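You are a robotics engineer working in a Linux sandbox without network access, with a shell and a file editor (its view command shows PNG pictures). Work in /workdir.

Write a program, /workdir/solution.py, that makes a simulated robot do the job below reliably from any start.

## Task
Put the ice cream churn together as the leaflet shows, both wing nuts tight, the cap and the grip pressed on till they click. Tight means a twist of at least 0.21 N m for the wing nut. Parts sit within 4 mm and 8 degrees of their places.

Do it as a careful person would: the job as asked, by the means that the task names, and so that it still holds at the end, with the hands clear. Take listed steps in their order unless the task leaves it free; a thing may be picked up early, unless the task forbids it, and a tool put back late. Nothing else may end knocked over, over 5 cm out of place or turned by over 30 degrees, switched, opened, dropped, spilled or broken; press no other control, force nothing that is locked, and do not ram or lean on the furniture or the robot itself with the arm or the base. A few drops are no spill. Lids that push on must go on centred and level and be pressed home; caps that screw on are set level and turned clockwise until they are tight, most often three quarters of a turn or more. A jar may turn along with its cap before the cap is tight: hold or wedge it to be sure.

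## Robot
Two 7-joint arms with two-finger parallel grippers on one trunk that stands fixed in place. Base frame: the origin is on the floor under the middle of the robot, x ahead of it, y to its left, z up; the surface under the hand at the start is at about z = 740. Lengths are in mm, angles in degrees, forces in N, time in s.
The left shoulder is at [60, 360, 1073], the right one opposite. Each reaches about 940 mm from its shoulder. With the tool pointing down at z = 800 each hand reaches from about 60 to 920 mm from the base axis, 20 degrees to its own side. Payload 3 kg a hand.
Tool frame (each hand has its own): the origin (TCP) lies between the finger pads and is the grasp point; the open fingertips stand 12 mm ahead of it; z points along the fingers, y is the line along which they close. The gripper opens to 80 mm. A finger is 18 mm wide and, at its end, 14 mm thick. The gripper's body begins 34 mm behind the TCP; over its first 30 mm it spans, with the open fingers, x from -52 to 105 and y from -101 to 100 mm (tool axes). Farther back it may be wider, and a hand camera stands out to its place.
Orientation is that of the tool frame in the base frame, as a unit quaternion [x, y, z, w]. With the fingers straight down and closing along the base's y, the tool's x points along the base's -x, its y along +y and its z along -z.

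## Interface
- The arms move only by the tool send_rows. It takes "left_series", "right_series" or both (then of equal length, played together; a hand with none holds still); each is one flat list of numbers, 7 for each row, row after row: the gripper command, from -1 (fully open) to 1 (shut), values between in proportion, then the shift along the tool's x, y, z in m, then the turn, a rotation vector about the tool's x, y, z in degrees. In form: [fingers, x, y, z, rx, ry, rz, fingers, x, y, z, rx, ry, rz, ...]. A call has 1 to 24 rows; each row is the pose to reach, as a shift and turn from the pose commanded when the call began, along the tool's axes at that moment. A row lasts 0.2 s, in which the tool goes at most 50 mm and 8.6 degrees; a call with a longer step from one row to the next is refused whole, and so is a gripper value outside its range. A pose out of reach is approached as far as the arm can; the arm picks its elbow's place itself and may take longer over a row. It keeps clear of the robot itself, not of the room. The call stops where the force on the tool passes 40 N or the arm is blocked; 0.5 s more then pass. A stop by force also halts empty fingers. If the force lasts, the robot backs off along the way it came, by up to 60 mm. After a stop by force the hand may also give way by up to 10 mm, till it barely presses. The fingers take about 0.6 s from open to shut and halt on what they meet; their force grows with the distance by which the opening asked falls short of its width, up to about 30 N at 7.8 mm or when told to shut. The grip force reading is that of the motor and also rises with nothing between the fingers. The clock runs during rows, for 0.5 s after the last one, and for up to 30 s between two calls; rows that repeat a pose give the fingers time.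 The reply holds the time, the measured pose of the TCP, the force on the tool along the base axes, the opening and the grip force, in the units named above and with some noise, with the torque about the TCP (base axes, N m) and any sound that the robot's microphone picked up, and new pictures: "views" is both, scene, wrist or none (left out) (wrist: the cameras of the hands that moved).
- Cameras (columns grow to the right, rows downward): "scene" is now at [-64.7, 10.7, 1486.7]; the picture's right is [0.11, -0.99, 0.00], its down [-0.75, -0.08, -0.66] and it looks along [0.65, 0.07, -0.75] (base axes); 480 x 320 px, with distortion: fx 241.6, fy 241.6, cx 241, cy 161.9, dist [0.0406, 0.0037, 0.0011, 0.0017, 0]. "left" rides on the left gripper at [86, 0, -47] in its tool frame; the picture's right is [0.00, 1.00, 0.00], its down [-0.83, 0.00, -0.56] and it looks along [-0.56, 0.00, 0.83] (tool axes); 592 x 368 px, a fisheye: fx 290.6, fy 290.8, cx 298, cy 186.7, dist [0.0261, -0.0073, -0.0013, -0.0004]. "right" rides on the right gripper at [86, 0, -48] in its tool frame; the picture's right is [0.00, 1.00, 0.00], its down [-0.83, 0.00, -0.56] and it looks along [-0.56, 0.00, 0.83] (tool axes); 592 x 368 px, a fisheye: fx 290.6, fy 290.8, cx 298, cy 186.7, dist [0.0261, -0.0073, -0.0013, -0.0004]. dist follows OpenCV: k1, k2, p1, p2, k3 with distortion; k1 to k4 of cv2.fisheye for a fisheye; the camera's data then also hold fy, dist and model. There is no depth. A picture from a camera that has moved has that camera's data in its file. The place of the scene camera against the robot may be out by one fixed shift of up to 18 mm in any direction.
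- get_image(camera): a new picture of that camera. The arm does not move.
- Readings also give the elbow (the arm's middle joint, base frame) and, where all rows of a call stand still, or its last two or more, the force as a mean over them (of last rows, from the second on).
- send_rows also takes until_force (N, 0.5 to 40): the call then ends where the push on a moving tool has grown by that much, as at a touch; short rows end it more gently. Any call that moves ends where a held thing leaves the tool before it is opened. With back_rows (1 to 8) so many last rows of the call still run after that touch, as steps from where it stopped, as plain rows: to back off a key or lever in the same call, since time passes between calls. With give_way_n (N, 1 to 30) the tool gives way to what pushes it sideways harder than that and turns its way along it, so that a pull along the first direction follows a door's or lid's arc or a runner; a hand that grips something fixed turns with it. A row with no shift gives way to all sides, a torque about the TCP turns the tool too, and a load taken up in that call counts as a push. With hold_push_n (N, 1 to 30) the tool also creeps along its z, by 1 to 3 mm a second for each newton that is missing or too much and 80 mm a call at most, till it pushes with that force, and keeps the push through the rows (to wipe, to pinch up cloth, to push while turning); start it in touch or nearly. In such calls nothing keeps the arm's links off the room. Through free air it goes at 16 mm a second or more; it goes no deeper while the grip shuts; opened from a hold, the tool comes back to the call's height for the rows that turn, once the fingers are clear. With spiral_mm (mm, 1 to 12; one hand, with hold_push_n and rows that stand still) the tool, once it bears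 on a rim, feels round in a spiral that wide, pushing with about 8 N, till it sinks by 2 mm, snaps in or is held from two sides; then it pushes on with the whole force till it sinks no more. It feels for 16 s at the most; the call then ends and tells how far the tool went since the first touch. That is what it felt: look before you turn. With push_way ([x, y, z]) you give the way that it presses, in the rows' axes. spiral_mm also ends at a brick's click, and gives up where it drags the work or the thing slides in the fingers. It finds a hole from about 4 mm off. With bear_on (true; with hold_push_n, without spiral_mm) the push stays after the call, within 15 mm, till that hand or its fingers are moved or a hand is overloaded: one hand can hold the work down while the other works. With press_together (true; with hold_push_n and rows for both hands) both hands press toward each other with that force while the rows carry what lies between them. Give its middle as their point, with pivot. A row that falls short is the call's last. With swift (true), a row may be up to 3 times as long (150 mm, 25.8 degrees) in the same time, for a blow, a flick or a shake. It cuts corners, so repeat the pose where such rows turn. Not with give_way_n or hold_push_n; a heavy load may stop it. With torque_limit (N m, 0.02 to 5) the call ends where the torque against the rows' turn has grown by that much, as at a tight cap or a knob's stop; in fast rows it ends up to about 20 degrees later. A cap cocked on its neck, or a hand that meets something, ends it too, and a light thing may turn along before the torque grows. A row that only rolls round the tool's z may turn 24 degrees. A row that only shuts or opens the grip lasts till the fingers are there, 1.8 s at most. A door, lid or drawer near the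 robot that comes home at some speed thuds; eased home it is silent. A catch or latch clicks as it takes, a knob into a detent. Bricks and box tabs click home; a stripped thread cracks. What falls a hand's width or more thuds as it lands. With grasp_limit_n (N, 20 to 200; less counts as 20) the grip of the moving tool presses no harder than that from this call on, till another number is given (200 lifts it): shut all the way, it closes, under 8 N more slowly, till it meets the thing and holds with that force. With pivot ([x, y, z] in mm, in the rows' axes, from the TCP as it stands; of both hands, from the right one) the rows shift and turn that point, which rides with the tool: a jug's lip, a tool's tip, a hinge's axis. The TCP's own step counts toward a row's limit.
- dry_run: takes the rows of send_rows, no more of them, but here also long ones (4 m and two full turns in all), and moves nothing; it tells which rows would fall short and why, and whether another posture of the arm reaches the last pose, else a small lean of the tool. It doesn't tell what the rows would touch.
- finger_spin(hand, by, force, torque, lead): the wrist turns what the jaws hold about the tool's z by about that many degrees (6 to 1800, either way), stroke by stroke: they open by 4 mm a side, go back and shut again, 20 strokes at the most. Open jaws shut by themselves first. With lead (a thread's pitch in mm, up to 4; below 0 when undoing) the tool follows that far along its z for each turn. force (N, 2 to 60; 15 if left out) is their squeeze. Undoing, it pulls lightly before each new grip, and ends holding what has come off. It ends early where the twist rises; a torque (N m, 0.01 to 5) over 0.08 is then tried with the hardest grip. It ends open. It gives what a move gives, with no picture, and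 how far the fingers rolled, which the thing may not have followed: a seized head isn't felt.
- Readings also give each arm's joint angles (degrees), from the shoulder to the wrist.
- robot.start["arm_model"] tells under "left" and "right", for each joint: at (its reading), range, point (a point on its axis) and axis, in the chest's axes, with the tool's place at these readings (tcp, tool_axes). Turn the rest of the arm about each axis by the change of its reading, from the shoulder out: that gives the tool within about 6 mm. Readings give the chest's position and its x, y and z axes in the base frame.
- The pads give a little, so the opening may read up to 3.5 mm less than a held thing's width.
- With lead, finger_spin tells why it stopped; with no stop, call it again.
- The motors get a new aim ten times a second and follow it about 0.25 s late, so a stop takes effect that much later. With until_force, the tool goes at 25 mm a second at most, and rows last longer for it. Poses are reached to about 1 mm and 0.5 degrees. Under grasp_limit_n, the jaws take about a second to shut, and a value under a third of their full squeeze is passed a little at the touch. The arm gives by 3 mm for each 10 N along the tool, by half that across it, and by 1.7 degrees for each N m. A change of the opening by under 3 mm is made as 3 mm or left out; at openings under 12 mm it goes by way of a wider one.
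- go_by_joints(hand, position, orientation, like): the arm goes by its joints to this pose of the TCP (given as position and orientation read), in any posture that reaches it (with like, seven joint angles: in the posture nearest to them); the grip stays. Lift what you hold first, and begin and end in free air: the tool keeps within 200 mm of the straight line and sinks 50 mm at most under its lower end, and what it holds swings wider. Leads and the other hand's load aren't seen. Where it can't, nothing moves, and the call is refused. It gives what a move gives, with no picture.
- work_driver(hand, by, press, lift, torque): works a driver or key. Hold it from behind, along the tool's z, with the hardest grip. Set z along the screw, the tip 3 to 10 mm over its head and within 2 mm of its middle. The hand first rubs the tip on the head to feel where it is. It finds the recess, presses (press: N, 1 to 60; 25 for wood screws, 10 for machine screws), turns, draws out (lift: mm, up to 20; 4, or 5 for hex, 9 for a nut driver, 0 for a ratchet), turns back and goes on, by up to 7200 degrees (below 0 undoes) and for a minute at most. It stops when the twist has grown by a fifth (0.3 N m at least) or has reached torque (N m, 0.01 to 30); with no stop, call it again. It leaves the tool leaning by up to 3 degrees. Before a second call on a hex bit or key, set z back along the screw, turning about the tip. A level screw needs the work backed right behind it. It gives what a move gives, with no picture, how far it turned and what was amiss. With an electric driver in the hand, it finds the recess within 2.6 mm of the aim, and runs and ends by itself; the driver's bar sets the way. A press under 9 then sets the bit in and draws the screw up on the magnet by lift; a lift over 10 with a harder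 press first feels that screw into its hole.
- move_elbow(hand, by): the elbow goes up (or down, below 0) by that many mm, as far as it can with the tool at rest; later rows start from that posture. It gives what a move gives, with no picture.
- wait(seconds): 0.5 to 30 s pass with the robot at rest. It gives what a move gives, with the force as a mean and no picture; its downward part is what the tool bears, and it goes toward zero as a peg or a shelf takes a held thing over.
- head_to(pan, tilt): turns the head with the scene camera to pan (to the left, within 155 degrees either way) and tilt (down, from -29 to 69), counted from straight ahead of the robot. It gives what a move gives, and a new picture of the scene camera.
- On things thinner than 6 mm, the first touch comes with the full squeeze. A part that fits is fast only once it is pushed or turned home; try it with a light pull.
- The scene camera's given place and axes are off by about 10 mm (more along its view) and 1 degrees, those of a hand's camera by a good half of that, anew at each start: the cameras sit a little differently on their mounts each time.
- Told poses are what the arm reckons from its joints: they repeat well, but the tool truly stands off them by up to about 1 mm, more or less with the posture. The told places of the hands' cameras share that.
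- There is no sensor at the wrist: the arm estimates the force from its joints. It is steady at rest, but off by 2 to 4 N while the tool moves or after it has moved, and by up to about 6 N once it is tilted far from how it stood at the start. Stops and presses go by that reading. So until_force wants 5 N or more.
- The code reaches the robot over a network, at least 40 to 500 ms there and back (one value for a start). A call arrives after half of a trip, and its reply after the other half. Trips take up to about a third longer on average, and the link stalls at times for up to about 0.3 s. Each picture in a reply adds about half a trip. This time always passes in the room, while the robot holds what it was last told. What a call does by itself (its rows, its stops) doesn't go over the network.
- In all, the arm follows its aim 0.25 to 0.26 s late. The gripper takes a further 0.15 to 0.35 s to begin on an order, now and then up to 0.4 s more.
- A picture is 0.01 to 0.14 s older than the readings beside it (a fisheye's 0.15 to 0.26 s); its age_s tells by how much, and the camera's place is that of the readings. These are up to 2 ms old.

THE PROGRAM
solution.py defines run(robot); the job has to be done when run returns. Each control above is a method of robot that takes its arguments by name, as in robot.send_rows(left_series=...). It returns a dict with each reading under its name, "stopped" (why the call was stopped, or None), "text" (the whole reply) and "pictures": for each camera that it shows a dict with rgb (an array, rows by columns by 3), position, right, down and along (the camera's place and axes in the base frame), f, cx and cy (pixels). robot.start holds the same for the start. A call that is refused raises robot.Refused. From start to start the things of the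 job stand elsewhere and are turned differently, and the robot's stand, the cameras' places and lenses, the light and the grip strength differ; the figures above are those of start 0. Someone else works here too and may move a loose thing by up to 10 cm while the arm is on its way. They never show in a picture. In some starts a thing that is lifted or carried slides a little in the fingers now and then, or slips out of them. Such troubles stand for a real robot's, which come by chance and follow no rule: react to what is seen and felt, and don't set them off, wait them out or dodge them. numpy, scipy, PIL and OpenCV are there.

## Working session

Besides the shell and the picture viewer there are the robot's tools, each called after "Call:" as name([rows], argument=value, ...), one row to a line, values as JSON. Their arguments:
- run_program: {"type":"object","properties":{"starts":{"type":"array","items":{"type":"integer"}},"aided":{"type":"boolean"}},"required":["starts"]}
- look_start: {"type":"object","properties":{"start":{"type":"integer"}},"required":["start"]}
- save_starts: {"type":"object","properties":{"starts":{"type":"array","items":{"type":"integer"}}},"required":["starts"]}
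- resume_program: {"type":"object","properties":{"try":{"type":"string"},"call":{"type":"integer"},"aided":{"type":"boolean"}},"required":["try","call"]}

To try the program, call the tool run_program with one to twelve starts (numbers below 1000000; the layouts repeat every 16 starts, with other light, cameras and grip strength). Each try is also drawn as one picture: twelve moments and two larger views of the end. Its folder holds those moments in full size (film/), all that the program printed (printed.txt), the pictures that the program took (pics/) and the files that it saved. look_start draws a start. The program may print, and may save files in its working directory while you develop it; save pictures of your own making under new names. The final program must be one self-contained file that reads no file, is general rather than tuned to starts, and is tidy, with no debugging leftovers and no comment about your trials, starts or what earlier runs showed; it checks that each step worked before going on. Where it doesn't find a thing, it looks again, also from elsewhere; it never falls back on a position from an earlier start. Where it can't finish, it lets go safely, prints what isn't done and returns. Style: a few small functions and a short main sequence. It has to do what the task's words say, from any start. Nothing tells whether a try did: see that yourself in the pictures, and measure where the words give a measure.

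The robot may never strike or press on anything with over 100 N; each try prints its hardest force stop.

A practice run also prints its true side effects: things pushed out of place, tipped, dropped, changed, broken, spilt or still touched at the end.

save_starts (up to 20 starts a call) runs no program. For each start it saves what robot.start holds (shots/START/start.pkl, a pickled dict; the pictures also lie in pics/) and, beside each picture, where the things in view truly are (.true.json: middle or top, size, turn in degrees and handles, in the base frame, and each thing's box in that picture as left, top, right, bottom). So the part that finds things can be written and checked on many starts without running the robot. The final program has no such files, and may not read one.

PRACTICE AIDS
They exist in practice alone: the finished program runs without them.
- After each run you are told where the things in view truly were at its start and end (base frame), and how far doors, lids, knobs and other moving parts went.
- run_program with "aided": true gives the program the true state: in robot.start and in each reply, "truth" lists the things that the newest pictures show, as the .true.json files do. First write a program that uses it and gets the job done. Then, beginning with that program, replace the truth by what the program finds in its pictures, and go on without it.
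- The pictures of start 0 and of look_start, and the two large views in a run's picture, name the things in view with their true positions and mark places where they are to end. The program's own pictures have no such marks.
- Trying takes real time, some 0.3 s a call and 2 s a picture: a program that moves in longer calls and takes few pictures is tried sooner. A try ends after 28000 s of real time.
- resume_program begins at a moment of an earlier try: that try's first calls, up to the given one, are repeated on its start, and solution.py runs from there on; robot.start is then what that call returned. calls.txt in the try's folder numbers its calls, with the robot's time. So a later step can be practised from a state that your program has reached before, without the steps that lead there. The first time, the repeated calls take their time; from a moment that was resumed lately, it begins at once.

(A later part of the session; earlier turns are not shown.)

```bash
cd /workdir/dev; cat src/c_shapes.py src/d_vision.py
```

```text
# ---------------------------------------------------------------- models of the parts

def stencil(loops):
    """A test for whether 2D points lie well inside an outline; further loops are holes in it."""
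    low = np.min(loops[0], axis=0) - 1
    size = np.ceil((np.max(loops[0], axis=0) + 1 - low) * 5).astype(int)
    mask = np.zeros(size[::-1], np.uint8)
    cv2.fillPoly(mask, [np.round((np.array(loop) - low) * 5).astype(np.int32) for loop in loops], 1)
    mask = cv2.erode(mask, np.ones((5, 5), np.uint8)).astype(bool)

    def inside(u, v):
        i = np.clip((u - low[0]) * 5 + 0.5, 0, size[0] - 1).astype(int)
        return mask[np.clip((v - low[1]) * 5 + 0.5, 0, size[1] - 1).astype(int), i]
    return inside


def spread(a, b, step):
    n = max(1, round(np.linalg.norm(np.subtract(b, a)) / step))
    return a + ((np.arange(n) + 0.5) / n)[:, None] * np.subtract(b, a)


def edge(a, b, normal1, normal2, step):
    """Rows of point, tangent and the normals of both faces along a straight edge."""
    tangent = np.subtract(b, a) / np.linalg.norm(np.subtract(b, a))
    return [[p, tangent, normal1, normal2] for p in spread(a, b, step)]


def lathe(outline, step, x=0.0):
    """A turned solid; the outline of (radius, height) corners runs anticlockwise."""
    corners = np.array([[r, 0, z] for r, z in outline], float)
    runs = np.roll(corners, -1, axis=0) - corners
    normals = np.c_[runs[:, 2], runs[:, 1], -runs[:, 0]] / np.linalg.norm(runs, axis=1)[:, None]
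    rows = []
    for i, corner in enumerate(corners):
        ring = np.array([corner, [0, 1, 0], normals[i - 1], normals[i]])
        count = max(12, round(2 * math.pi * corner[0] / step)) if corner[0] > 0 else 0
        rows += [apply(pose(yaw=360 * k / count), ring) for k in range(count)]
        if normals[i][0] > 0.3:
            sides = [apply(pose(yaw=a), normals[i]) for a in (-5, 5)]
            seam = np.array(edge(corner, corner + runs[i], *sides, step))
            rows += [row for a in range(0, 360, 10) for row in apply(pose(yaw=a), seam)]
    rows = np.array(rows)
    rows[:, 0, 0] += x
    flat = stencil([outline + [(-r, z) for r, z in outline[::-1]]] if outline[0][0] == 0 else [outline])
    return rows, lambda p: flat(np.hypot(p[..., 0] - x, p[..., 1]), p[..., 2])


def prism(loops, bottom, top, step, frame=np.eye(4)):
    """An extruded solid; the first loop runs anticlockwise, and so do the holes that follow it."""
    rows = []
    for k, loop in enumerate(loops):
        corners = np.c_[loop, np.zeros(len(loop))]
        runs = np.roll(corners, -1, axis=0) - corners
        normals = np.cross(runs, UP) / np.linalg.norm(runs, axis=1)[:, None] * (-1 if k else 1)
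        for i, corner in enumerate(corners):
            for z, face in ((bottom, -UP), (top, UP)):
                rows += edge(corner + z * UP, corner + runs[i] + z * UP, normals[i], face, step)
            rows += edge(corner + bottom * UP, corner + top * UP, normals[i - 1], normals[i], step)
    rows = np.array(rows) @ frame[:3, :3].T
    rows[:, 0] += frame[:3, 3]
    flat, back = stencil(loops), inverse(frame)

    def inside(points):
        p = apply(back, points)
        return flat(p[..., 0], p[..., 1]) & (p[..., 2] > bottom + 0.3) & (p[..., 2] < top - 0.3)
    return rows, inside


def disc(radius, x=0.0, count=24):
    return [(x + radius * math.cos(a), radius * math.sin(a)) for a in np.arange(count) * 2 * math.pi / count]


def oblong(x0, x1, half):
    return [(x0, -half), (x1, -half), (x1, half), (x0, half)]


def pin(radius, bottom, top, x=0.0):
    return lathe([(0, bottom), (radius, bottom), (radius, top - 0.8), (radius - 0.8, top), (0, top)], 1.5, x)


class Shape:
    """A rigid part: the edges that a camera can see, and the room that it takes.

    It looks the same after a turn by period (0 if it is round). Its colour shows at its spots.
    """

    def __init__(self, *solids, colour=None, period=0, spots=None):
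        self.colour, self.period = colour, period
        self.tests = [inside for _, inside in solids]
        self.pieces = [rows[:, 0] for rows, _ in solids]
        self.points, self.tangents, *self.normals = np.concatenate([rows for rows, _ in solids]).swapaxes(0, 1)
        self.crease = (self.normals[0] * self.normals[1]).sum(1) < 0.75
        self.low, self.high = self.points.min(0), self.points.max(0)
        self.middle = (self.low + self.high) / 2
        self.radius = float(np.linalg.norm(self.points - self.middle, axis=1).max())
        cloud = np.random.default_rng(0).uniform(self.low, self.high, (20000, 3))
        cloud = cloud[self.inside(cloud)]
        self.spots = cloud[:80] if spots is None else np.array(spots)
        points = np.r_[self.points, cloud]
        self.bulk = points[np.unique(np.round(points / 6), axis=0, return_index=True)[1]]

    def inside(self, points):
        return np.any([test(points) for test in self.tests], axis=0)

    def aligned(self, T, like):
        """The pose that looks just as T does and is turned the least from another."""
        R = T[:3, :3].T @ like[:3, :3]
        angle = bearing([R[0, 0] + R[1, 1], R[1, 0] - R[0, 1]])
        return T @ pose(yaw=angle - (wrap(angle, self.period) if self.period else 0))

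    def hides(self, T, points, eye):
        """Which points the part, standing at T, hides from the eye."""
        start = apply(inverse(T), points)
        way = apply(inverse(T), eye) - start
        way /= np.linalg.norm(way, axis=1)[:, None]
        with np.errstate(divide="ignore", invalid="ignore"):
            ends = np.sort([(self.low - start) / way, (self.high - start) / way], axis=0)
        near, far = np.maximum(ends[0].max(1), 0.5), ends[1].min(1)
        hidden = far > near
        depth = near[hidden, None] + (far - near)[hidden, None] * np.linspace(0, 1, 36) ** 1.5
        hidden[hidden] = self.inside(start[hidden, None] + depth[..., None] * way[hidden, None]).any(1)
        return hidden

    def edges(self, T, eye, others=()):
        """The points and tangents of the edges in sight, and which of them are outlines."""
        to_eye = apply(inverse(T), eye) - self.points
        first, second = ((n * to_eye).sum(1) > 0 for n in self.normals)
        outline = first != second
        keep = np.flatnonzero(outline | (self.crease & first))
        for shape, at in [(self, T), *others]:
            keep = keep[~shape.hides(at, apply(T, self.points[keep]), eye)]
        return apply(T, self.points[keep]), self.tangents[keep] @ T[:3, :3].T, outline[keep]


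# A colour is a range of hue, of saturation and of brightness, all measured against the table's.
OAK = ((-57, -29), (0.28, 9), (-9, 9))
BEECH = ((-50, -24), (0.15, 0.55), (-9, 9))
BRASS = ((-78, -53), (0.25, 9), (-9, 9))
RED = ((-10, 26), (0.25, 9), (-9, 9))
BLUE = ((105, 165), (0.2, 9), (-9, 9))
STEEL = ((42, 82), (0.11, 0.35), (-9, 0.1))
CREAM = ((15, 75), (0.06, 0.25), (-0.5, 9))
WHITE = ((25, 80), (0.08, 0.3), (0.0, 9))
BLACK = ((-180, 180), (0, 0.35), (-9, -0.5))

STUD = 95.0
CRANK_PIN = 58.0
WING = [(5.5, 2), (12.9, 5.1), (16.4, 14.2), (14.7, 19.5), (9.4, 20), (4.5, 9.8)]
PADDLE = [oblong(4, 35, 38), [(5.6, -30), (28.4, -30), (28.4, -4), (5.6, -4)], [(5.6, 4), (28.4, 4), (28.4, 30), (5.6, 30)]]
BAR = [(112, -11), (112, 11), (20, 22), (-20, 22), (-112, 11), (-112, -11), (-20, -22), (20, -22)]
ARM = [(10, 8.9), (10, -8.9)] + [(60.3 + y, -x) for x, y in disc(8.9, count=12)[:7]]

TUB = Shape(
    lathe([(0, 0), (72, 0), (82, 124.5), (73, 124.5), (63.7, 14), (0, 14)], 7),
    lathe([(43, 13), (47.2, 13), (47.2, 24.5), (43, 24.5)], 7),
    *(prism([oblong(80.2, 108, 12)], 135.5, 138.7, 4, pose(yaw=yaw)) for yaw in (0, 180)),
    *(pin(3, 138, 164, x) for x in (-STUD, STUD)),
    colour=OAK, period=180, spots=[(x, y, 124) for r in (40, 75) for x, y in disc(r)])
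STUD_END = Shape(pin(3, 0, 13))
CAN = Shape(lathe([(0, 0), (40, 0), (40, 105), (37, 105), (37, 4), (0, 4)], 5),
            colour=STEEL, spots=[(x, y, 104) for r in (15, 33) for x, y in disc(r)])
DASHER = Shape(
    lathe([(0, 0), (6, 0), (6, 141), (0, 141)], 4), prism([oblong(-3.9, 3.9, 3.9)], 140, 160, 2), pin(3, 159, 168),
    *(prism(PADDLE, -2, 2, 5, pose(z=38, yaw=yaw) @ turn([90, 0, 0])) for yaw in (0, 90, 180, 270)),
    colour=CREAM, period=90,
    spots=[r * heading(yaw) + z * UP for yaw in (0, 90, 180, 270) for r in (11, 18, 25, 32) for z in (4, 38, 72)])
LID = Shape(lathe([(6.2, 0), (36, 0), (36, 6), (43, 6), (43, 10), (13, 10), (13, 24), (6.2, 24)], 3), colour=BLUE)
YOKE = Shape(prism([BAR, disc(10.5), disc(3.6, STUD, 12), disc(3.6, -STUD, 12)], 0, 12, 4), colour=RED, period=180)
NUT = Shape(lathe([(3.3, 0), (7.9, 0), (6.1, 13), (3.3, 13)], 1.5),
            *(prism([WING], -1.6, 1.6, 1.5, pose(yaw=yaw) @ turn([90, 0, 0])) for yaw in (0, 180)),
            colour=BRASS, period=180)
BUSH = Shape(lathe([(6.2, 0), (10, 0), (10, 12), (16, 12), (16, 20), (6.2, 20)], 2),
             colour=WHITE, spots=[(x, y, 20) for r in (9, 14) for x, y in disc(r)])
CRANK = Shape(prism([disc(12.9, count=36), oblong(-4.2, 4.2, 4.2)], 0, 18, 2), prism([ARM], 0, 8, 3),
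              pin(4, 7, 38, CRANK_PIN), colour=RED, period=360)
CAP = Shape(lathe([(0, 0), (10, 0), (10, 13), (6, 17), (0, 17)], 1.5), colour=BLACK)
GRIP = Shape(lathe([(4.5, 0), (8.9, 0), (12.5, 12), (12.5, 36.4), (10, 40), (0.1, 40), (0.1, 31), (4.5, 31)], 2), colour=BEECH)


# ---------------------------------------------------------------- measuring in pictures

FINGER = [[(x, y, z) for x in (-9, 9) for y in (0, 14) for z in (-6, 12)],
          [(x, y, z) for x in (-10, 10) for y, z in ((8, -6), (15, -6), (14, -40), (28, -40), (27, -24))]]


class View:
    """A picture from a hand's fisheye camera, with the hand's state at that moment."""

    def __init__(self, picture, hand):
        self.hand, self.tool, self.width = hand, hand.pose, hand.width
        self.load = [(hand.load.shape, hand.load.pose)] if hand.load else []
        self.rgb = picture["rgb"]
        self.image = cv2.GaussianBlur(np.sqrt(self.rgb.astype(np.float32) + 8) * 16, (0, 0), 0.6)
        self.told = np.eye(4)
        axes = np.array([picture["right"], picture["down"], picture["along"]]).T
        self.told[:3, :3], self.told[:3, 3] = Rotation.from_matrix(axes).as_matrix(), picture["position"]
        self.focal = np.array([picture["f"], picture["fy"]])
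        self.centre = np.array([picture["cx"], picture["cy"]])
        self.lens = np.r_[picture["dist"][::-1], 1]
        self.cache = {}

    def cached(self, name, make):
        key = (name, self.hand.mount.tobytes() if name in ("camera", "open") else None)
        if key not in self.cache:
            self.cache[key] = make()
        return self.cache[key]

    @property
    def camera(self):
        mount = self.hand.mount
        return self.cached("camera", lambda: self.told @ pose(*mount[:3]) @ turn(mount[3:]))

    @property
    def eye(self):
        return self.camera[:3, 3]

    def project(self, points):
        p = (points - self.eye) @ self.camera[:3, :3]
        r = np.hypot(p[..., 0], p[..., 1]) + 1e-9
        angle = np.arctan2(r, p[..., 2])
        return p[..., :2] * (angle * np.polyval(self.lens, angle ** 2) / r)[..., None] * self.focal + self.centre

    def shift(self, points):
        """How the points' pixels change with a shift along each base axis."""
        pixels = self.project(points + 0.1 * np.eye(4, 3)[:, None])
        return (pixels[:3] - pixels[3]).transpose(1, 2, 0) / 0.1

    def on_level(self, pixels, z):
        """Where the rays through the pixels meet a level plane."""
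        m = (np.asarray(pixels, float) - self.centre) / self.focal
        angle = bent = np.hypot(m[..., 0], m[..., 1]) + 1e-9
        for _ in range(5):
            angle = bent / np.polyval(self.lens, angle ** 2)
        rays = np.concatenate([m * (np.sin(angle) / bent)[..., None], np.cos(angle)[..., None]], -1)
        rays = rays @ self.camera[:3, :3].T
        return self.eye + rays * ((z - self.eye[2]) / np.minimum(rays[..., 2], -0.05))[..., None]

    def open_mask(self):
        """The pixels that are neither at the border nor behind a finger."""
        rows, columns = np.indices(self.rgb.shape[:2])
        mask = (np.hypot(columns - self.centre[0], rows - self.centre[1]) < 1.07 * self.focal[0]).astype(np.uint8)
        for piece, side in itertools.product(FINGER, (-1, 1)):
            corners = (np.array(piece) + [0, self.width / 2, 0]) * [1, side, 1]
            cv2.fillConvexPoly(mask, cv2.convexHull(self.project(apply(self.tool, corners)).astype(np.int32)), 0)
        return cv2.erode(mask, np.ones((7, 7), np.uint8), borderValue=0)

    def shows(self, pixels):
        return pick(self.cached("open", self.open_mask), pixels, cv2.INTER_NEAREST) > 0

    def tint(self):
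        """Each pixel's red and blue against its green, as one complex number, and its brightness."""
        logs = np.log(cv2.GaussianBlur(self.rgb.astype(np.float32), (0, 0), 0.8) + 6)
        return logs[..., 0] - logs[..., 1] + 1j * (logs[..., 2] - logs[..., 1]), logs.mean(2)

    def colours(self):
        """Hue, saturation and brightness against the table's."""
        tint, light = self.tint()
        if self.hand.table_tint is None:
            shown = tint[self.open_mask() > 0]
            self.hand.table_tint = complex(np.median(shown.real), np.median(shown.imag))
        tint -= self.hand.table_tint
        table = (abs(tint) < 0.05).astype(np.float32) + 1e-4
        around = cv2.blur(light * table, (81, 81)) / cv2.blur(table, (81, 81))
        return np.dstack([np.angle(tint, deg=True), abs(tint), light - around]).astype(np.float32)

    def painted(self, colour):
        """1 at the pixels of a colour, 0 elsewhere."""
        low, high = np.array(colour, float).T
        return self.cached(colour, lambda: cv2.inRange(self.cached("colours", self.colours), low, high) / np.float32(255))

    def outline(self, shape, T):
        """0 at the pixels that a thing covers, 1 elsewhere."""
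        mask = np.ones(self.rgb.shape[:2], np.uint8)
        for piece in shape.pieces:
            hull = cv2.convexHull(np.round(self.project(apply(T, piece))).astype(np.int32))
            cv2.polylines(cv2.fillConvexPoly(mask, hull, 0), [hull], True, 0, 3)
        return mask

    def uncovered(self, others):
        """1 at the pixels in sight that none of these things covers, 0 elsewhere."""
        masks = [self.cached(T.tobytes(), lambda: self.outline(shape, T)) for shape, T in [*others, *self.load]]
        return np.min([self.cached("open", self.open_mask), *masks], axis=0)

    def slopes(self):
        dx, dy = (cv2.Sobel(self.image, cv2.CV_32F, *order, scale=0.125) for order in ((1, 0), (0, 1)))
        return np.dstack([(dx * dx).sum(2), (dx * dy).sum(2), (dy * dy).sum(2)])

    def edges(self, shape, T, others=()):
        """A model's visible edges: points, pixels, normals in the picture, and the pixels' change with a shift."""
        points, tangents, outline = shape.edges(T, self.eye, [*others, *(o for o in self.load if o[0] is not shape)])
        pixels = self.project(points)
        keep = self.shows(pixels)
        points, tangents, outline, pixels = points[keep], tangents[keep], outline[keep], pixels[keep]
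        shift = self.shift(points)
        along = np.einsum("nij,nj->ni", shift, tangents)
        normals = along[:, ::-1] * [-1, 1] / (np.linalg.norm(along, axis=1)[:, None] + 1e-9)
        return points, pixels, normals, shift, np.where(outline, 1.0, 0.4)

    def support(self, pixels, normals):
        """From 0 to 1, how clearly the picture has an edge with these normals at these pixels."""
        xx, xy, yy = np.moveaxis(pick(self.cached("slopes", self.slopes), pixels), -1, 0)
        across = xx * normals[..., 0] ** 2 + 2 * xy * normals[..., 0] * normals[..., 1] + yy * normals[..., 1] ** 2
        slope = np.sqrt(np.maximum(across - 3 * (xx + yy - across), 0))
        return slope * slope / (slope * slope + 4 * slope + 30)

    def nearest_edges(self, pixels, normals, reach):
        """How far along its normal each pixel is from an edge in the picture, and how clear that edge is."""
        steps = np.arange(-reach - 1, reach + 1.01, 0.25)
        lines = pixels[:, None] + steps[:, None] * normals[:, None]
        aside = normals[:, None, ::-1] * [-1, 1]
        profile = sum(pick(self.image, lines + k * aside, cv2.INTER_CUBIC) for k in (-0.8, 0, 0.8)) / 3
        slope = np.linalg.norm(profile[:, 4:] - profile[:, :-4], axis=2)
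        before, here, after, steps = slope[:, :-2], slope[:, 1:-1], slope[:, 2:], steps[3:-3]
        merit = ((here >= before) & (here > after)) * np.sqrt(here) * np.exp(-(steps / reach) ** 2)
        best = (np.arange(len(pixels)), merit.argmax(1))
        bend = np.minimum(before[best] - 2 * here[best] + after[best], -1e-6)
        offset = steps[best[1]] + np.clip(0.125 * (before[best] - after[best]) / bend, -0.2, 0.2)
        return offset, (merit[best] > 0) * np.clip((here[best] - 2.5) / 8, 0, 1)


def pick(image, pixels, way=cv2.INTER_LINEAR):
    """An image's values at an array of pixels."""
    if pixels.size == 0:
        return np.zeros(pixels.shape[:-1] + image.shape[2:], image.dtype)
    grid = pixels.astype(np.float32).reshape(-1, *pixels.shape[-2:])
    return cv2.remap(image, grid, None, way).reshape(pixels.shape[:-1] + image.shape[2:])


def about(point, T):
    """The motion T with its rotation taken about a point."""
    return pose(*point) @ T @ pose(*-np.asarray(point))


def slide(poses, span, steps, score):
    """Slides each pose over the level to where it scores best. Returns them, the best first."""
    line = np.linspace(-span, span, 2 * steps + 1)
    shifts = np.array([(x, y, 0) for x in line for y in line])
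    scores = [score(T, shifts) for T in poses]
    return [pose(*shifts[scores[i].argmax()]) @ poses[i] for i in np.argsort(-np.max(scores, axis=1))]


def match_colour(shape, poses, views, span, steps=8):
    def score(T, shifts):
        spots = apply(T, shape.spots) + shifts[:, None]
        return sum(pick(view.painted(shape.colour), view.project(spots)).mean(1) for view in views)
    return slide(poses, span, steps, score)


def match_edges(shape, poses, views, span, others=(), steps=8):
    def score(T, shifts):
        total, count = np.zeros(len(shifts)), 10.0
        for view in views:
            _, pixels, normals, shift, weight = view.edges(shape, T, others)
            total += view.support(pixels + (shift @ shifts.T).transpose(2, 0, 1), normals) @ weight
            count += weight.sum()
        return total / count
    return slide(poses, span, steps, score)


def fit(shape, T, views, doubt, others=(), reaches=(3, 2, 1.5, 1.5), frame=np.eye(4), mount_doubt=None):
    """Fits a model's pose to the edges in the pictures. Returns it with the share of edges that agree.

    doubt is how far the pose may be off: a shift along and a turn about the axes of frame. With
    mount_doubt the camera's place on its hand is fitted too.
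    """
    doubt = np.r_[doubt, np.zeros(6) if mount_doubt is None else mount_doubt] + 1e-4
    total, agreed, R = np.zeros(12), 0.0, frame[:3, :3]
    for reach in reaches:
        middle, rows = apply(T, shape.middle), []
        for view in views:
            points, pixels, normals, shift, weight = view.edges(shape, T, others)
            offset, clear = view.nearest_edges(pixels, normals, reach)
            along, axes = np.einsum("ni,nij->nj", normals, shift), view.camera[:3, :3]
            rows.append(np.c_[along @ R, np.radians(np.cross(points - middle, along)) @ R, -along @ axes,
                              -np.radians(np.cross(points - view.eye, along)) @ axes, offset, clear, weight])
        rows = np.concatenate(rows)
        J, (offset, clear, weight) = rows[:, :12], rows[:, 12:].T
        step = np.zeros(12)
        for _ in range(8):
            trust = 4 * clear * weight / (1 + ((offset - J @ step) / (0.4 * reach)) ** 2) ** 2
            step = np.linalg.solve((J.T * trust) @ J + np.diag(doubt ** -2), (J.T * trust) @ offset - total / doubt ** 2)
        total += step
        T = pose(*R @ step[:3]) @ about(middle, turn(R @ step[3:6])) @ T
        if mount_doubt is not None:
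            views[0].hand.mount = views[0].hand.mount + step[6:]
        agreed = float((clear * weight)[abs(offset - J @ step) < 0.7].sum() / (weight.sum() + 5))
    return T, agreed


def snap(shape, T, views, doubt, others=(), frame=np.eye(4)):
    """The better of two fits: to the nearest edges, and to the strong ones farther off."""
    fits = [fit(shape, T, views, doubt, others, reaches, frame) for reaches in ((3, 2, 1.5, 1.5), (14, 10, 7, 4, 3, 2, 1.5))]
    T_fit, agreed = fits[fits[1][1] > fits[0][1] + 0.02]
    return shape.aligned(T_fit, T), agreed


def agreement(shape, T, views, others=()):
    """The share of a model's edges that the pictures show where it stands."""
    return fit(shape, T, views, [0.3] * 3 + [0] * 3, others, reaches=(1.5,))[1]


def calibrate(T, views):
    """Finds where a camera sits on its hand from pictures of the tub. Returns the tub's pose and the fit's merit."""
    hand, rows, places = views[0].hand, [np.c_[np.zeros((3, 2)), np.eye(3) / 30]], [np.zeros(3)]
    for view in views:
        seen = match_edges(TUB, [raised(T, dz) for dz in range(-20, 21, 4)], [view], 24, steps=14)[0]
        seen, _ = fit(TUB, seen, [view], [3, 3, 3, 0.5, 0.5, 3])
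        rows.append(np.c_[np.eye(3)[:, :2], -view.camera[:3, :3]])
        places.append(seen[:3, 3] - TABLE * UP)
    x, y, *shift = np.linalg.lstsq(np.concatenate(rows), np.concatenate(places), rcond=None)[0]
    hand.mount = hand.mount + np.r_[shift, 0, 0, 0]
    T = match_edges(TUB, [pose(x, y, TABLE, yaw) for yaw in range(0, 180, 2)], views[:3], 2, steps=1)[0]
    return fit(TUB, T, views, [3, 3, 0, 0, 0, 2], reaches=(4, 3, 3, 2, 2, 1.5, 1.5), mount_doubt=[3] * 3 + [0.8] * 3)
```

```bash
cd /workdir/dev; cat src/e_find.py src/f_bench.py
```

```text
# ---------------------------------------------------------------- finding things on the table

CELL = 4.0
GRID = np.stack(np.meshgrid(np.arange(240, 1100, CELL), np.arange(-700, 800, CELL), [0.0], indexing="ij"), -1)[:, :, 0]
BARE = ((-180, 180), (0, 0.075), (-9, 9))


def coverage(views, colour, z, others=()):
    """For each cell of a level, how many pictures show the colour there and how many show the cell."""
    painted, shown = np.zeros(GRID.shape[:2]), np.zeros(GRID.shape[:2])
    for view in views:
        pixels = view.project(GRID + z * UP)
        seen = pick(view.uncovered(others), pixels)
        painted += seen * pick(view.painted(colour), pixels)
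        shown += seen
    return painted, shown


def patches(shape, rest, views, region, others=(), count=8):
    """The middles of the strongest patches of a shape's colour within a region of the grid."""
    spots = apply(rest, shape.spots)
    z, size = spots[:, 2].mean(), spots[:, :2].std(0).mean()
    painted, shown = coverage(views, shape.colour, z, others)
    inner, outer = (cv2.GaussianBlur(painted / (shown + 0.5), (0, 0), k * size / CELL) for k in (1, 2.5))
    heat = (inner - 1.2 * outer) * region
    found, least = [], max(0.12 * heat.max(), 0.015)
    while len(found) < count and heat.max() > least:
        found.append(GRID.reshape(-1, 3)[heat.argmax()] + z * UP)
        heat[np.linalg.norm(GRID[..., :2] - found[-1][:2], axis=2) < 3 * size + 8] = 0
    return found


def resting(shape, tilt):
    """A shape's pose when it rests on the table, tipped over about its x axis, with its spots over the origin."""
    T = turn([tilt, 0, 0])
    x, y, _ = apply(T, shape.spots).mean(0)
    return pose(-x, -y, TABLE - apply(T, shape.points)[:, 2].min()) @ T


def best_views(views, point, others, count=3):
    """The nearest pictures that show a point."""
    def distance(view):
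        hidden = pick(view.uncovered(others), view.project(point[None]))[0] < 0.5
        return np.linalg.norm(view.eye - point) + 1000 * hidden
    ranked = sorted(views, key=distance)[:count]
    return [view for view in ranked if distance(view) < 1.6 * distance(ranked[0])]


def colour_share(shape, T, views, others=()):
    """How much of the part has its colour, where it is in sight, and how much of it is in sight."""
    pixels = [view.project(apply(T, shape.spots)) for view in views]
    seen = np.array([pick(view.uncovered(others), p) for view, p in zip(views, pixels)])
    painted = np.array([pick(view.painted(shape.colour), p) for view, p in zip(views, pixels)])
    return float((seen * painted).sum() / (seen.sum() + 1)), float(seen.mean())


def rest_fit(shape, T, views, others):
    """Fits a part that rests on the table. Returns a merit from 0 to 1 with its pose."""
    T, agreed = snap(shape, T, views, [4, 4, 0.3, 0, 0, 5], others)
    share, shown = colour_share(shape, T, views, others)
    return math.sqrt(agreed * share * min(1, shown / 0.5)), T


def locate(shape, tilts, views, region, others=()):
    """The best match for a shape that rests on the table, with its merit from 0 to 1."""
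    best = (0.0, None)
    for point in patches(shape, resting(shape, tilts[0]), views, region, others):
        near = best_views(views, point, others)
        for tilt in tilts:
            turns = np.arange(0, 360 if tilt else shape.period or 1, np.clip(400 / shape.radius, 4, 12))
            poses = [pose(*point[:2], 0, yaw) @ resting(shape, tilt) for yaw in turns]
            poses = match_colour(shape, poses, near, 6 + shape.radius / 3)[:10]
            fits = [fit(shape, T, near, [3, 3, 0.3, 0, 0, 5], others, (4, 3, 2)) for T in match_edges(shape, poses, near, 4, others)[:3]]
            T, agreed = max(fits, key=lambda item: item[1])
            if agreed > 0.15:
                best = max(best, rest_fit(shape, T, near, others), key=lambda item: item[0])
        if best[0] > 0.7:
            break
    return best


def label_shown(tub, views):
    """Above 0 if the pictures show the pale label on the tub's -y side, below 0 if they show oak there."""
    angles, score = np.array([-52, -46, -40, -18, -9, 0, 9, 18, 40, 46, 52]), 0.0
    wall = apply(tub, [[77 * heading(a - 90) + z * UP for z in (50, 60, 70)] for a in angles])
    for view in views:
        facing = -tub[:3, 1] @ (view.eye - wall[5, 1]) / np.linalg.norm(view.eye - wall[5, 1])
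        if facing > 0.1 and view.shows(view.project(wall)).all():
            red = pick(view.tint()[0].real, view.project(wall)).mean(1)
            score += facing ** 2 * np.clip(np.median(red[abs(angles) > 30]) - np.median(red[3:8]) - 0.08, -0.08, 0.08)
    return score


def table_top(views, tub):
    """The cells of the table that nothing big stands on, the tub aside."""
    painted, shown = coverage(views, BARE, TABLE)
    bare = (painted > 0.25 * np.maximum(shown, 1)) | (np.linalg.norm(GRID[..., :2] - tub[:2, 3], axis=2) < 120)
    bare = cv2.morphologyEx(bare.astype(np.uint8), cv2.MORPH_OPEN, np.ones((3, 3)))
    outline = max(cv2.findContours(bare, cv2.RETR_EXTERNAL, cv2.CHAIN_APPROX_NONE)[0], key=cv2.contourArea)
    top = cv2.fillPoly(np.zeros_like(bare), [outline], 1)
    return cv2.morphologyEx(top, cv2.MORPH_CLOSE, cv2.getStructuringElement(cv2.MORPH_ELLIPSE, (25, 25))) > 0


# ---------------------------------------------------------------- the parts, and keeping clear of them

WRIST = np.array([[(-52, -52, -85), (52, 52, 90)]])

Hold = collections.namedtuple("Hold", "point way width cost", defaults=[0.0])


class Part:
    """One thing of the job.

    Each hold is a point for the pads, the way they close there and the width between them. bite is
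    how far they reach below that point, and tilts are the angles at which the part rests on a table.
    """

    def __init__(self, name, shape, holds=(), bite=0.0, tilts=(0,)):
        self.name, self.shape, self.holds, self.bite, self.tilts = name, shape, holds, bite, tilts
        self.pose, self.fitted = None, False


def across(z, width, yaws, cost=0.0):
    return [Hold(z * UP, heading(yaw), width, cost) for yaw in yaws]


def gripper_boxes(width):
    """The gripper as boxes in the tool frame, each given by two corners; the fingertips come first."""
    finger = np.array([[(-9, 0, -6), (9, 14, 12)], [(-10, 8, -15), (10, 21, -6)], [(-10, 10, -34), (10, 28, -15)]])
    pair = np.sort(np.stack([(finger + [0, width / 2, 0]) * [1, side, 1] for side in (1, -1)], 1), axis=2)
    return np.r_[pair.reshape(-1, 2, 3), [[(-22, -101, -110), (22, 101, -34)], [(-52, -17, -83), (-22, 17, -44)],
                                          [(22, -15, -100), (93, 15, -42)], [(93, -15, -100), (111, 15, -55)]]]


def gap(T, boxes, points):
    """The least distance from boxes that ride on a pose to the points."""
    near = apply(inverse(T), points[abs(points - T[:3, 3]).max(1) < 200])
    beyond = np.maximum(boxes[:, None, 0] - near, near - boxes[:, None, 1]).clip(0)
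    return math.sqrt((beyond ** 2).sum(2).min(initial=3600))


def lowest(T, boxes):
    """The height of each box's lowest corner."""
    return T[2, 3] + (boxes * T[2, :3]).min(1).sum(1)


class Bench:
    """What is known about the table and the things on it."""

    def __init__(self, robot):
        self.robot, self.hands = robot, [Hand(robot, "left"), Hand(robot, "right")]
        any_yaw = range(0, 360, 15)
        self.tub = Part("tub", TUB)
        self.can = Part("can", CAN, [Hold(38.5 * heading(yaw) + 97 * UP, way * heading(yaw), 3)
                                     for yaw in any_yaw for way in (1, -1)], 9)
        self.dasher = Part("dasher", DASHER, across(151, 8, range(0, 360, 90)), 7)
        self.lid = Part("lid", LID, across(21.5, 26, any_yaw), 4)
        self.yoke = Part("yoke", YOKE, [Hold(np.array([x, 0, 8.5]), heading(yaw), 44, 2 * abs(x))
                                        for x in (0, -20, 20) for yaw in (90, 270)], 4)
        self.nuts = [Part("wing nut", NUT, across(15, 33, (0, 180)), 6, (100, 0)) for _ in range(2)]
        self.bush = Part("bush", BUSH, across(16.5, 32, any_yaw), 3.5)
        self.crank = Part("crank", CRANK, across(14, 26, (90, 270)) + across(14, 26, (60, 120, 240, 300), 30), 5)
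        self.cap = Part("cap", CAP, across(8, 20, any_yaw), 5)
        self.grip = Part("grip", GRIP, across(28, 25, any_yaw), 9, (90, 0))
        self.parts = [self.tub, self.lid, self.yoke, self.crank, self.can, *self.nuts, self.grip, self.bush, self.dasher, self.cap]
        self.top, self.walls = np.ones(GRID.shape[:2], bool), np.zeros((0, 3))

    def map_table(self, views):
        """Finds the free table top. What bounds it at the back is a wall; the widest of that, the leaflet, leans back."""
        top = table_top(views, self.tub.pose).astype(np.uint8)
        reach = np.min([np.linalg.norm(GRID[..., :2] - hand.chain.shoulder[:2], axis=2) for hand in self.hands], axis=0)
        self.top = (cv2.erode(top, np.ones((9, 9)), borderValue=0) > 0) & (reach < 950)
        foot = GRID[(top > cv2.erode(top, np.ones((3, 3)))) & (GRID[..., 0] > 650)][::2]
        standing = (top == 0) & (abs(GRID[..., 0] - 830) < 180) & (abs(GRID[..., 1]) < 560)
        slope = np.zeros(len(foot))
        for _, y, width, _ in cv2.connectedComponentsWithStats(standing.astype(np.uint8))[2][1:, [1, 0, 2, 3]]:
            if width * CELL > 300:
                slope[abs(foot[:, 1] - GRID[0, y + width // 2, 1]) < width * CELL / 2 + 10] = math.tan(math.radians(24))
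        self.walls = np.concatenate([foot + np.outer(slope, [z, 0, 0]) + (TABLE + z) * UP for z in range(0, 281, 14)])

    def move_churn(self, T):
        """Notes a new pose for the tub, and so for all that is fitted to it."""
        motion = T @ inverse(self.tub.pose)
        for part in self.parts:
            if part.fitted or part is self.tub:
                part.pose = motion @ part.pose

    def others(self, *parts):
        """The shapes and poses of all that is known, but for these parts and those in a hand."""
        parts = [*parts, *(hand.load for hand in self.hands)]
        return [(p.shape, p.pose) for p in self.parts if p.pose is not None and p not in parts]

    def obstacles(self, *parts):
        return np.concatenate([self.walls] + [apply(T, shape.bulk) for shape, T in self.others(*parts)])


def posture(hand, T, points):
    """How many degrees the arm keeps from its limits at a tool pose; 0 if it is out of reach or in the way."""
    if np.linalg.norm(apply(T, [0, 0, -250]) - hand.chain.shoulder) > 860:
        return 0.0
    q = hand.chain.solve(T)
    if q is None or cdist(hand.chain.balls(q), points).min(initial=100) < 60:
        return 0.0
    return hand.chain.slack(q)


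def backed(T, distance):
    """A tool pose drawn back along the fingers."""
    return T @ pose(z=-distance)


def route(hand, goal, points):
    """Waypoints up, round the shoulder and down to a goal, above all that is in the way."""
    shoulder = hand.chain.shoulder
    ends = np.array([[np.hypot(*(T[:2, 3] - shoulder[:2])), bearing(T[:3, 3] - shoulder), T[2, 3],
                      hand.chain.yaw(T), yaw_pitch(T)[1]] for T in (hand.pose, goal)])
    distance = apart(hand.pose, goal)
    count = 1 + math.ceil(max(distance / 35, abs(ends[1, 3:] - ends[0, 3:]).max() / 14, 1))
    path = [tool_at(*(shoulder + radius * heading(azimuth))[:2], z, yaw, pitch)
            for radius, azimuth, z, yaw, pitch in np.linspace(*ends, count)]
    bodies = [(np.eye(4), gripper_boxes(max(hand.width, 40 - 40 * hand.fingers))), (pose(z=-200), WRIST)]
    if hand.load:
        bodies.append((hand.grasp, np.array([[hand.load.shape.low, hand.load.shape.high]])))

    def height(T):
        under = min(lowest(T @ at, boxes).min() for at, boxes in bodies)
        rises = np.arange(0, max(1040 - under, 1), 10)
        blocked = [dz for dz in rises if min(gap(raised(T, dz) @ at, boxes, points) for at, boxes in bodies) < 14]
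        rise = max(blocked, default=-10) + 10
        wished = rises[(rises > rise) & (under + rises < (810 if hand.load else 945))][::-2] if distance > 80 else []
        return T[2, 3] + next((dz for dz in wished if posture(hand, raised(T, dz), points) > 10), rise)

    z = np.array([height(T) for T in path])
    z = np.minimum(np.maximum.accumulate(z), np.maximum.accumulate(z[::-1])[::-1])
    return [raised(T, at - T[2, 3]) for T, at in zip(path, z)] + [goal]


def travel(bench, hand, goal):
    """Takes a hand to a pose, with the other one out of its way."""
    for other in bench.hands:
        if other is not hand and apart(other.pose, parked(other)) > 20:
            travel_alone(bench, other, parked(other))
    travel_alone(bench, hand, goal)


def travel_alone(bench, hand, goal):
    for _ in range(2):
        stopped = hand.follow(route(hand, goal, bench.obstacles()))
        if stopped:
            break
        if np.linalg.norm(hand.pose[:3, 3] - goal[:3, 3]) < 5 and hand.joints[5] > 0:
            return
        hand.move(raised(hand.pose, 1100 - hand.pose[2, 3]))
        hand.unwind(parked(hand))
    raise Failed(f"the {hand.side} hand did not arrive ({stopped})")


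def parked(hand):
    return tool_at(380, hand.chain.sign * 560, 1100)
```

```bash
cd /workdir/dev; cat src/g_plan.py src/h_look.py src/i_handle.py
```

```text
# ---------------------------------------------------------------- choosing hand, grasp and place

PITCHES = (0, 10, -10, 20, -20, 30, -30, -45)
HOVER = 100.0
PLAY = 13.0

Transfer = collections.namedtuple("Transfer", "hand tool width goal")


def rough_holds(part):
    """Holds across the middle of a part in every level direction, good enough to move it about."""
    for yaw in range(0, 360, 20):
        way = part.pose[:3, :3].T @ heading(yaw)
        reach = (part.shape.points - part.shape.middle) @ way
        yield Hold(part.shape.middle + way * (reach.max() + reach.min()) / 2, way, np.ptp(reach), 60 + 100 * (1 - abs(way).max()))


def grasps(part):
    """The tool poses that hold a part where it stands, each with its hold."""
    holds = [*part.holds, *(rough_holds(part) if lean(part.pose) > 30 else ())]
    for hold, pitch in itertools.product(holds, PITCHES):
        point, way = apply(part.pose, hold.point), part.pose[:3, :3] @ hold.way
        if abs(way[2]) < 0.15:
            corner = np.array([9 * np.sign(pitch), 0, 9])
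            T = tool_at(*point, bearing(way) - 90, pitch)
            share = 1 - min(part.bite, point[2] - TABLE - 1) / -(T[2, :3] @ corner)
            yield T @ pose(*-(3 * UP + max(share, 0) * corner)), hold


def awkwardness(hand, T):
    """A rough cost of a tool pose: it is best upright, with the wrist near the middle of its turn."""
    return 1.5 * abs(yaw_pitch(T)[1]) + abs(hand.chain.twist(T) + 20) / 8


def risk(hand, poses, width, points, margin):
    """A cost for coming near things or the arm's limits on the way to the first of the poses."""
    boxes = gripper_boxes(width)
    under = lowest(poses[0], boxes) - TABLE
    if under[:2].min() < 0.5 or under[2:].min() < 3.5:
        return math.inf
    room = math.inf
    for T in poses:
        room = min(room, gap(T, boxes, points))
        if room < margin:
            return math.inf
    slack = min(posture(hand, T, points) for T in (poses[0], poses[-1]))
    return math.inf if slack < 8 else 3 * max(5 * margin - room, 0) + 2 * max(30 - slack, 0)


def plan(bench, part, goals, rise, hands, margin=4.0, steepest=90):
    """The best transfer of a part down onto one of the goals from that high above it, or None."""
    points, known, options = bench.obstacles(part), {}, []

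    def once(hand, poses, width, least):
        key = (hand.side, len(poses), np.round(poses[0], 2).tobytes())
        if key not in known:
            known[key] = risk(hand, poses, width + PLAY, points, least)
        return known[key]

    for hand, (grasp, hold) in itertools.product(hands, grasps(part)):
        tool, cost = inverse(part.pose) @ grasp, hold.cost + awkwardness(hand, grasp)
        options += [(cost + awkwardness(hand, goal @ tool) + 2 * lean(goal), Transfer(hand, tool, hold.width, goal))
                    for goal in goals if abs(goal[2] @ tool[:, 1]) < 0.05 and abs(yaw_pitch(goal @ tool)[1]) < steepest]
    least, best = math.inf, None
    for cost, option in sorted(options, key=lambda item: item[0]):
        hand, tool, width, goal = option
        if cost < least:
            cost += once(hand, [backed(part.pose @ tool, d) for d in (0, 25, 50, 75, HOVER)], width, 4.0)
        if cost < least:
            cost += once(hand, [raised(goal @ tool, dz) for dz in (0, 20, 50, rise)], width, margin)
        if cost < least:
            least, best = cost, option
    return best


def free_spots(bench, part, hands):
    """Places on the table with room around them, the handiest for these hands first."""
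    cells = GRID[::6, ::6][bench.top[::6, ::6] & (GRID[::6, ::6, 0] > 350)]
    room = cdist(cells[:, :2], bench.obstacles(part)[::3, :2]).min(1)
    reach = cdist(cells[:, :2], [hand.chain.shoulder[:2] for hand in hands])
    score = np.minimum(room, 170) - 0.8 * np.maximum(abs(reach - 670) - 60, 0).max(1)
    score[room < part.shape.radius + 35] = -math.inf
    for _ in range(4):
        if np.isfinite(score.max()):
            spot = cells[score.argmax()]
            score[np.linalg.norm(cells - spot, axis=1) < 90] = -math.inf
            yield spot


def stagings(bench, part, tilts):
    """Transfers that put a part on a free spot at one of these tilts."""
    hands = sorted(bench.hands, key=lambda hand: abs(np.hypot(*(part.pose[:2, 3] - hand.chain.shoulder[:2])) - 600))
    for shared, hand in itertools.product((False, True), hands):
        for spot in free_spots(bench, part, hands if shared else [hand]):
            sideways = bearing(spot - hand.chain.shoulder) - 90 - 125 * hand.chain.sign
            yaws = sideways + np.array([0, 25, -25]) if tilts[0] else range(0, 360, 30)
            goals = [pose(*spot[:2], 0, yaw) @ resting(part.shape, tilt) for yaw in yaws for tilt in tilts]
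            transfer = plan(bench, part, goals, 60, [hand])
            if transfer:
                yield transfer


def settled(T):
    """Where a part comes to rest when it is let go on the table."""
    return T if lean(T) > 30 else pose(*T[:2, 3], TABLE, bearing(T[:3, 0]))


def plan_chain(bench, part, stops, last):
    """The first of several transfers: onto the table at the tilts of each stop, and then the one that last() plans."""
    if not stops:
        return last()
    before = part.pose
    for transfer in stagings(bench, part, stops[0]):
        part.pose = settled(transfer.goal)
        works = plan_chain(bench, part, stops[1:], last)
        part.pose = before
        if works:
            return transfer
    return None


def plan_next(bench, part, last):
    """The next transfer on the shortest way to the one that last() plans, and whether it is that one."""
    upright, lying = (0, 10, 20), (lean(part.pose),)
    for stops in ([upright], [lying, upright]) if lying[0] > 30 else ([], [(0,)]):
        transfer = plan_chain(bench, part, stops, last)
        if transfer:
            return transfer, not stops
    raise Failed(f"the {part.name} is out of reach")


# ---------------------------------------------------------------- looking

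LOOKOUTS = [(570, 100, 0), (570, 350, 0)]
MORE_LOOKOUTS = [(740, 150, -60), (450, 200, -40), (720, 450, -50), (700, 0, 50), (430, 450, 0)]
FOUND = 0.5


def look_from(bench, hand, x, y, z, yaw, pitch):
    """A picture from a pose, or from as near to it as the arm can come."""
    points, inwards = bench.obstacles(), -heading(bearing([x, y, 0] - hand.chain.shoulder))
    poses = (pose(*back * inwards) @ tool_at(x, y, z, yaw, pitch) for back in range(0, 400, 20))
    T = next((T for T in poses if posture(hand, T, points) > 18), None)
    if T is not None:
        travel(bench, hand, T)
    return hand.look()


def look_down(bench, hand, lookouts):
    sign = hand.chain.sign
    return [look_from(bench, hand, x, sign * y, 1100, sign * yaw, -20) for x, y, yaw in lookouts]


def find_tub(bench, hand):
    """Finds the tub, and on it the true place of this hand's camera. Returns the pictures."""
    views = []
    for lookouts in (LOOKOUTS, MORE_LOOKOUTS):
        views += look_down(bench, hand, lookouts)
        for x, y, _ in patches(TUB, resting(TUB, 0), views, GRID[..., 0] > 330, count=1):
            ahead, close = bearing([x, y, 0] - hand.chain.shoulder), []
            for yaw, z, pitch in ((0, 985, 0), (-70, 1000, -5), (70, 1000, -5), (0, 1010, 15), (0, 1000, -20)):
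                at = [x, y, z] - 3 * pitch * heading(ahead + yaw)
                close.append(look_from(bench, hand, *at, ahead + yaw, pitch))
            T = match_colour(TUB, [pose(x, y, TABLE)], close, 48, 12)[0]
            for _ in range(2):
                T, agreed = calibrate(T, close)
                if agreed > 0.52:
                    bench.tub.pose = T
                    return views + close
                hand.mount = np.zeros(6)
    raise Failed("the tub was not found")


def recognise(bench, parts, views):
    """Looks for parts anywhere on the table in these pictures. Returns those that are not in them."""
    for part in parts:
        part.pose = None
    for part in parts:
        merit, T = locate(part.shape, part.tilts, views, bench.top, bench.others(part))
        part.pose = T if merit > FOUND else None
    return [part for part in parts if part.pose is None]


def find(bench, parts, views=()):
    """Finds parts in the pictures at hand, else in new ones from more and more places."""
    missing, views = recognise(bench, parts, views), list(views)
    for lookouts, hand in itertools.product((LOOKOUTS, MORE_LOOKOUTS), bench.hands):
        if missing:
            views += look_down(bench, hand, lookouts)
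            missing = recognise(bench, missing, views)
    if missing:
        raise Failed(f"the {missing[0].name} was not found")


def find_label(bench, views):
    """Turns the tub's frame so that its label is on the -y side, as in the leaflet."""
    sides = sorted([bench.tub.pose, bench.tub.pose @ pose(yaw=180)], key=lambda T: -T[0, 1])
    for hand in sorted(bench.hands, key=lambda hand: hand.chain.shoulder @ sides[0][:3, 1]):
        if np.ptp([label_shown(T, views) for T in sides]) < 0.004:
            x, y, _ = apply(sides[0], [0, -120, 0])
            views = [*views, look_from(bench, hand, x, y, 980, bearing(sides[0][:3, 1]), 0)]
    bench.tub.pose = max(sides, key=lambda T: label_shown(T, views))


def survey(bench):
    views = [view for hand in bench.hands for view in find_tub(bench, hand)]
    bench.map_table(views)
    find(bench, bench.parts[1:], views)
    find_label(bench, views)




# ---------------------------------------------------------------- taking and setting down

def find_again(bench, part, view):
    """Measures a resting part in a close picture. Returns whether it is still where it was thought to be."""
    before = part.pose
    around = np.linalg.norm(GRID[..., :2] - apply(before, part.shape.middle)[:2], axis=2) < 140
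    merit, T = rest_fit(part.shape, before, [view], bench.others(part))
    if merit < 0.75:
        anew = locate(part.shape, part.tilts, [view], around & bench.top, bench.others(part))
        merit, T = max((merit, T), anew, key=lambda item: item[0])
    if merit < FOUND:
        find(bench, [part], [view])
        return False
    part.pose = part.shape.aligned(T, before)
    return apart(part.pose, before) < 8 and np.linalg.norm(turn_of(inverse(before) @ part.pose)) < 8


def approach(bench, part, transfer):
    """Brings the open fingers round a part, measuring it on the way. Returns whether it stayed for that."""
    hand, tool = transfer.hand, transfer.tool
    hand.fingers = 1 - (transfer.width + PLAY) / 40
    travel(bench, hand, backed(part.pose @ tool, HOVER))
    views = [hand.look()]
    if not find_again(bench, part, views[0]):
        return False
    for distance in (45, 0):
        stopped = hand.move(backed(part.pose @ tool, distance), until_force=10)
        views.append(hand.look())
        T, _ = snap(part.shape, part.pose, views, [2, 2, 0.7, 0, 0, 2], bench.others(part))
        if stopped or agreement(part.shape, T, views[-1:], bench.others(part)) < 0.2:
            hand.move(backed(hand.pose, HOVER - distance))
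            return False
        part.pose = T
    return True


def take(bench, part, transfer):
    """Grasps a part and lifts it. Returns whether that worked."""
    hand = transfer.hand
    if not approach(bench, part, transfer):
        return False
    x, _, z = (inverse(part.pose @ transfer.tool) @ hand.pose)[:3, 3]
    hand.shut()
    if not -4.5 < hand.width - transfer.width < 3 or hand.width < 1.5:
        hand.open(transfer.width + PLAY)
        hand.move(backed(hand.pose, HOVER))
        return False
    hand.hold(part, pose(-x, 0, -z) @ inverse(transfer.tool))
    hand.move(raised(hand.pose, 15), step=5)
    measure_load(hand, hand.look())
    return True


def measure_load(hand, view):
    """Measures how the held part sits in the fingers."""
    part = hand.load
    firm = fit(part.shape, part.pose, [view], [0.1, 0.5, 0.1, 0.3, 0.3, 1], frame=hand.pose)
    slid = snap(part.shape, part.pose, [view], [3, 0.5, 3, 1, 6, 2], frame=hand.pose)
    T, agreed = slid if slid[1] > firm[1] + 0.06 else firm
    hand.hold(part, inverse(hand.pose) @ part.shape.aligned(T, part.pose))
    return agreed


def carry_pose(hand, T):
    """The tool pose that puts the held part at T."""
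    return T @ inverse(hand.grasp)


def descend(hand, T, height, step=1.0, force=6.0, share=1.0):
    """Takes the held part's foot to a height over a pose without turning it. Returns whether it touched on the way.

    It makes up for that share of the distance by which it is off to the side.
    """
    axes = T[:3, :3] if lean(T) < 5 else np.eye(3)
    shift = axes @ (((T - hand.load.pose)[:3, 3] @ axes + height * UP) * [share, share, 1])
    return bool(hand.move(pose(*shift) @ hand.pose, step=step, until_force=force))


def let_go(hand, rise=40.0):
    """Opens the fingers a little and draws the hand back."""
    hand.hold(None, None)
    hand.open(min(hand.width + PLAY, 80))
    hand.move(backed(hand.pose, rise))


def set_down(bench, hand, goal):
    """Puts the held part on the table."""
    part = hand.load
    travel(bench, hand, carry_pose(hand, raised(goal, 60)))
    measure_load(hand, hand.look())
    goal = raised(goal, TABLE - apply(goal, part.shape.points)[:, 2].min())
    hand.move(carry_pose(hand, raised(goal, 6)), until_force=10)
    descend(hand, goal, -1.5, 0.6, 5)
    let_go(hand, HOVER)
    part.pose = settled(goal)


def fetch(bench, part, seats, rise, steepest=90):
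    """Gets a part into a hand, held so that it can go onto one of the seats. Returns that transfer."""
    for _ in range(10):
        transfer, last = plan_next(bench, part, lambda: plan(bench, part, seats, rise, bench.hands, 1.0, steepest))
        if take(bench, part, transfer):
            if last:
                return transfer
            set_down(bench, transfer.hand, transfer.goal)
    raise Failed(f"the {part.name} could not be taken")
```

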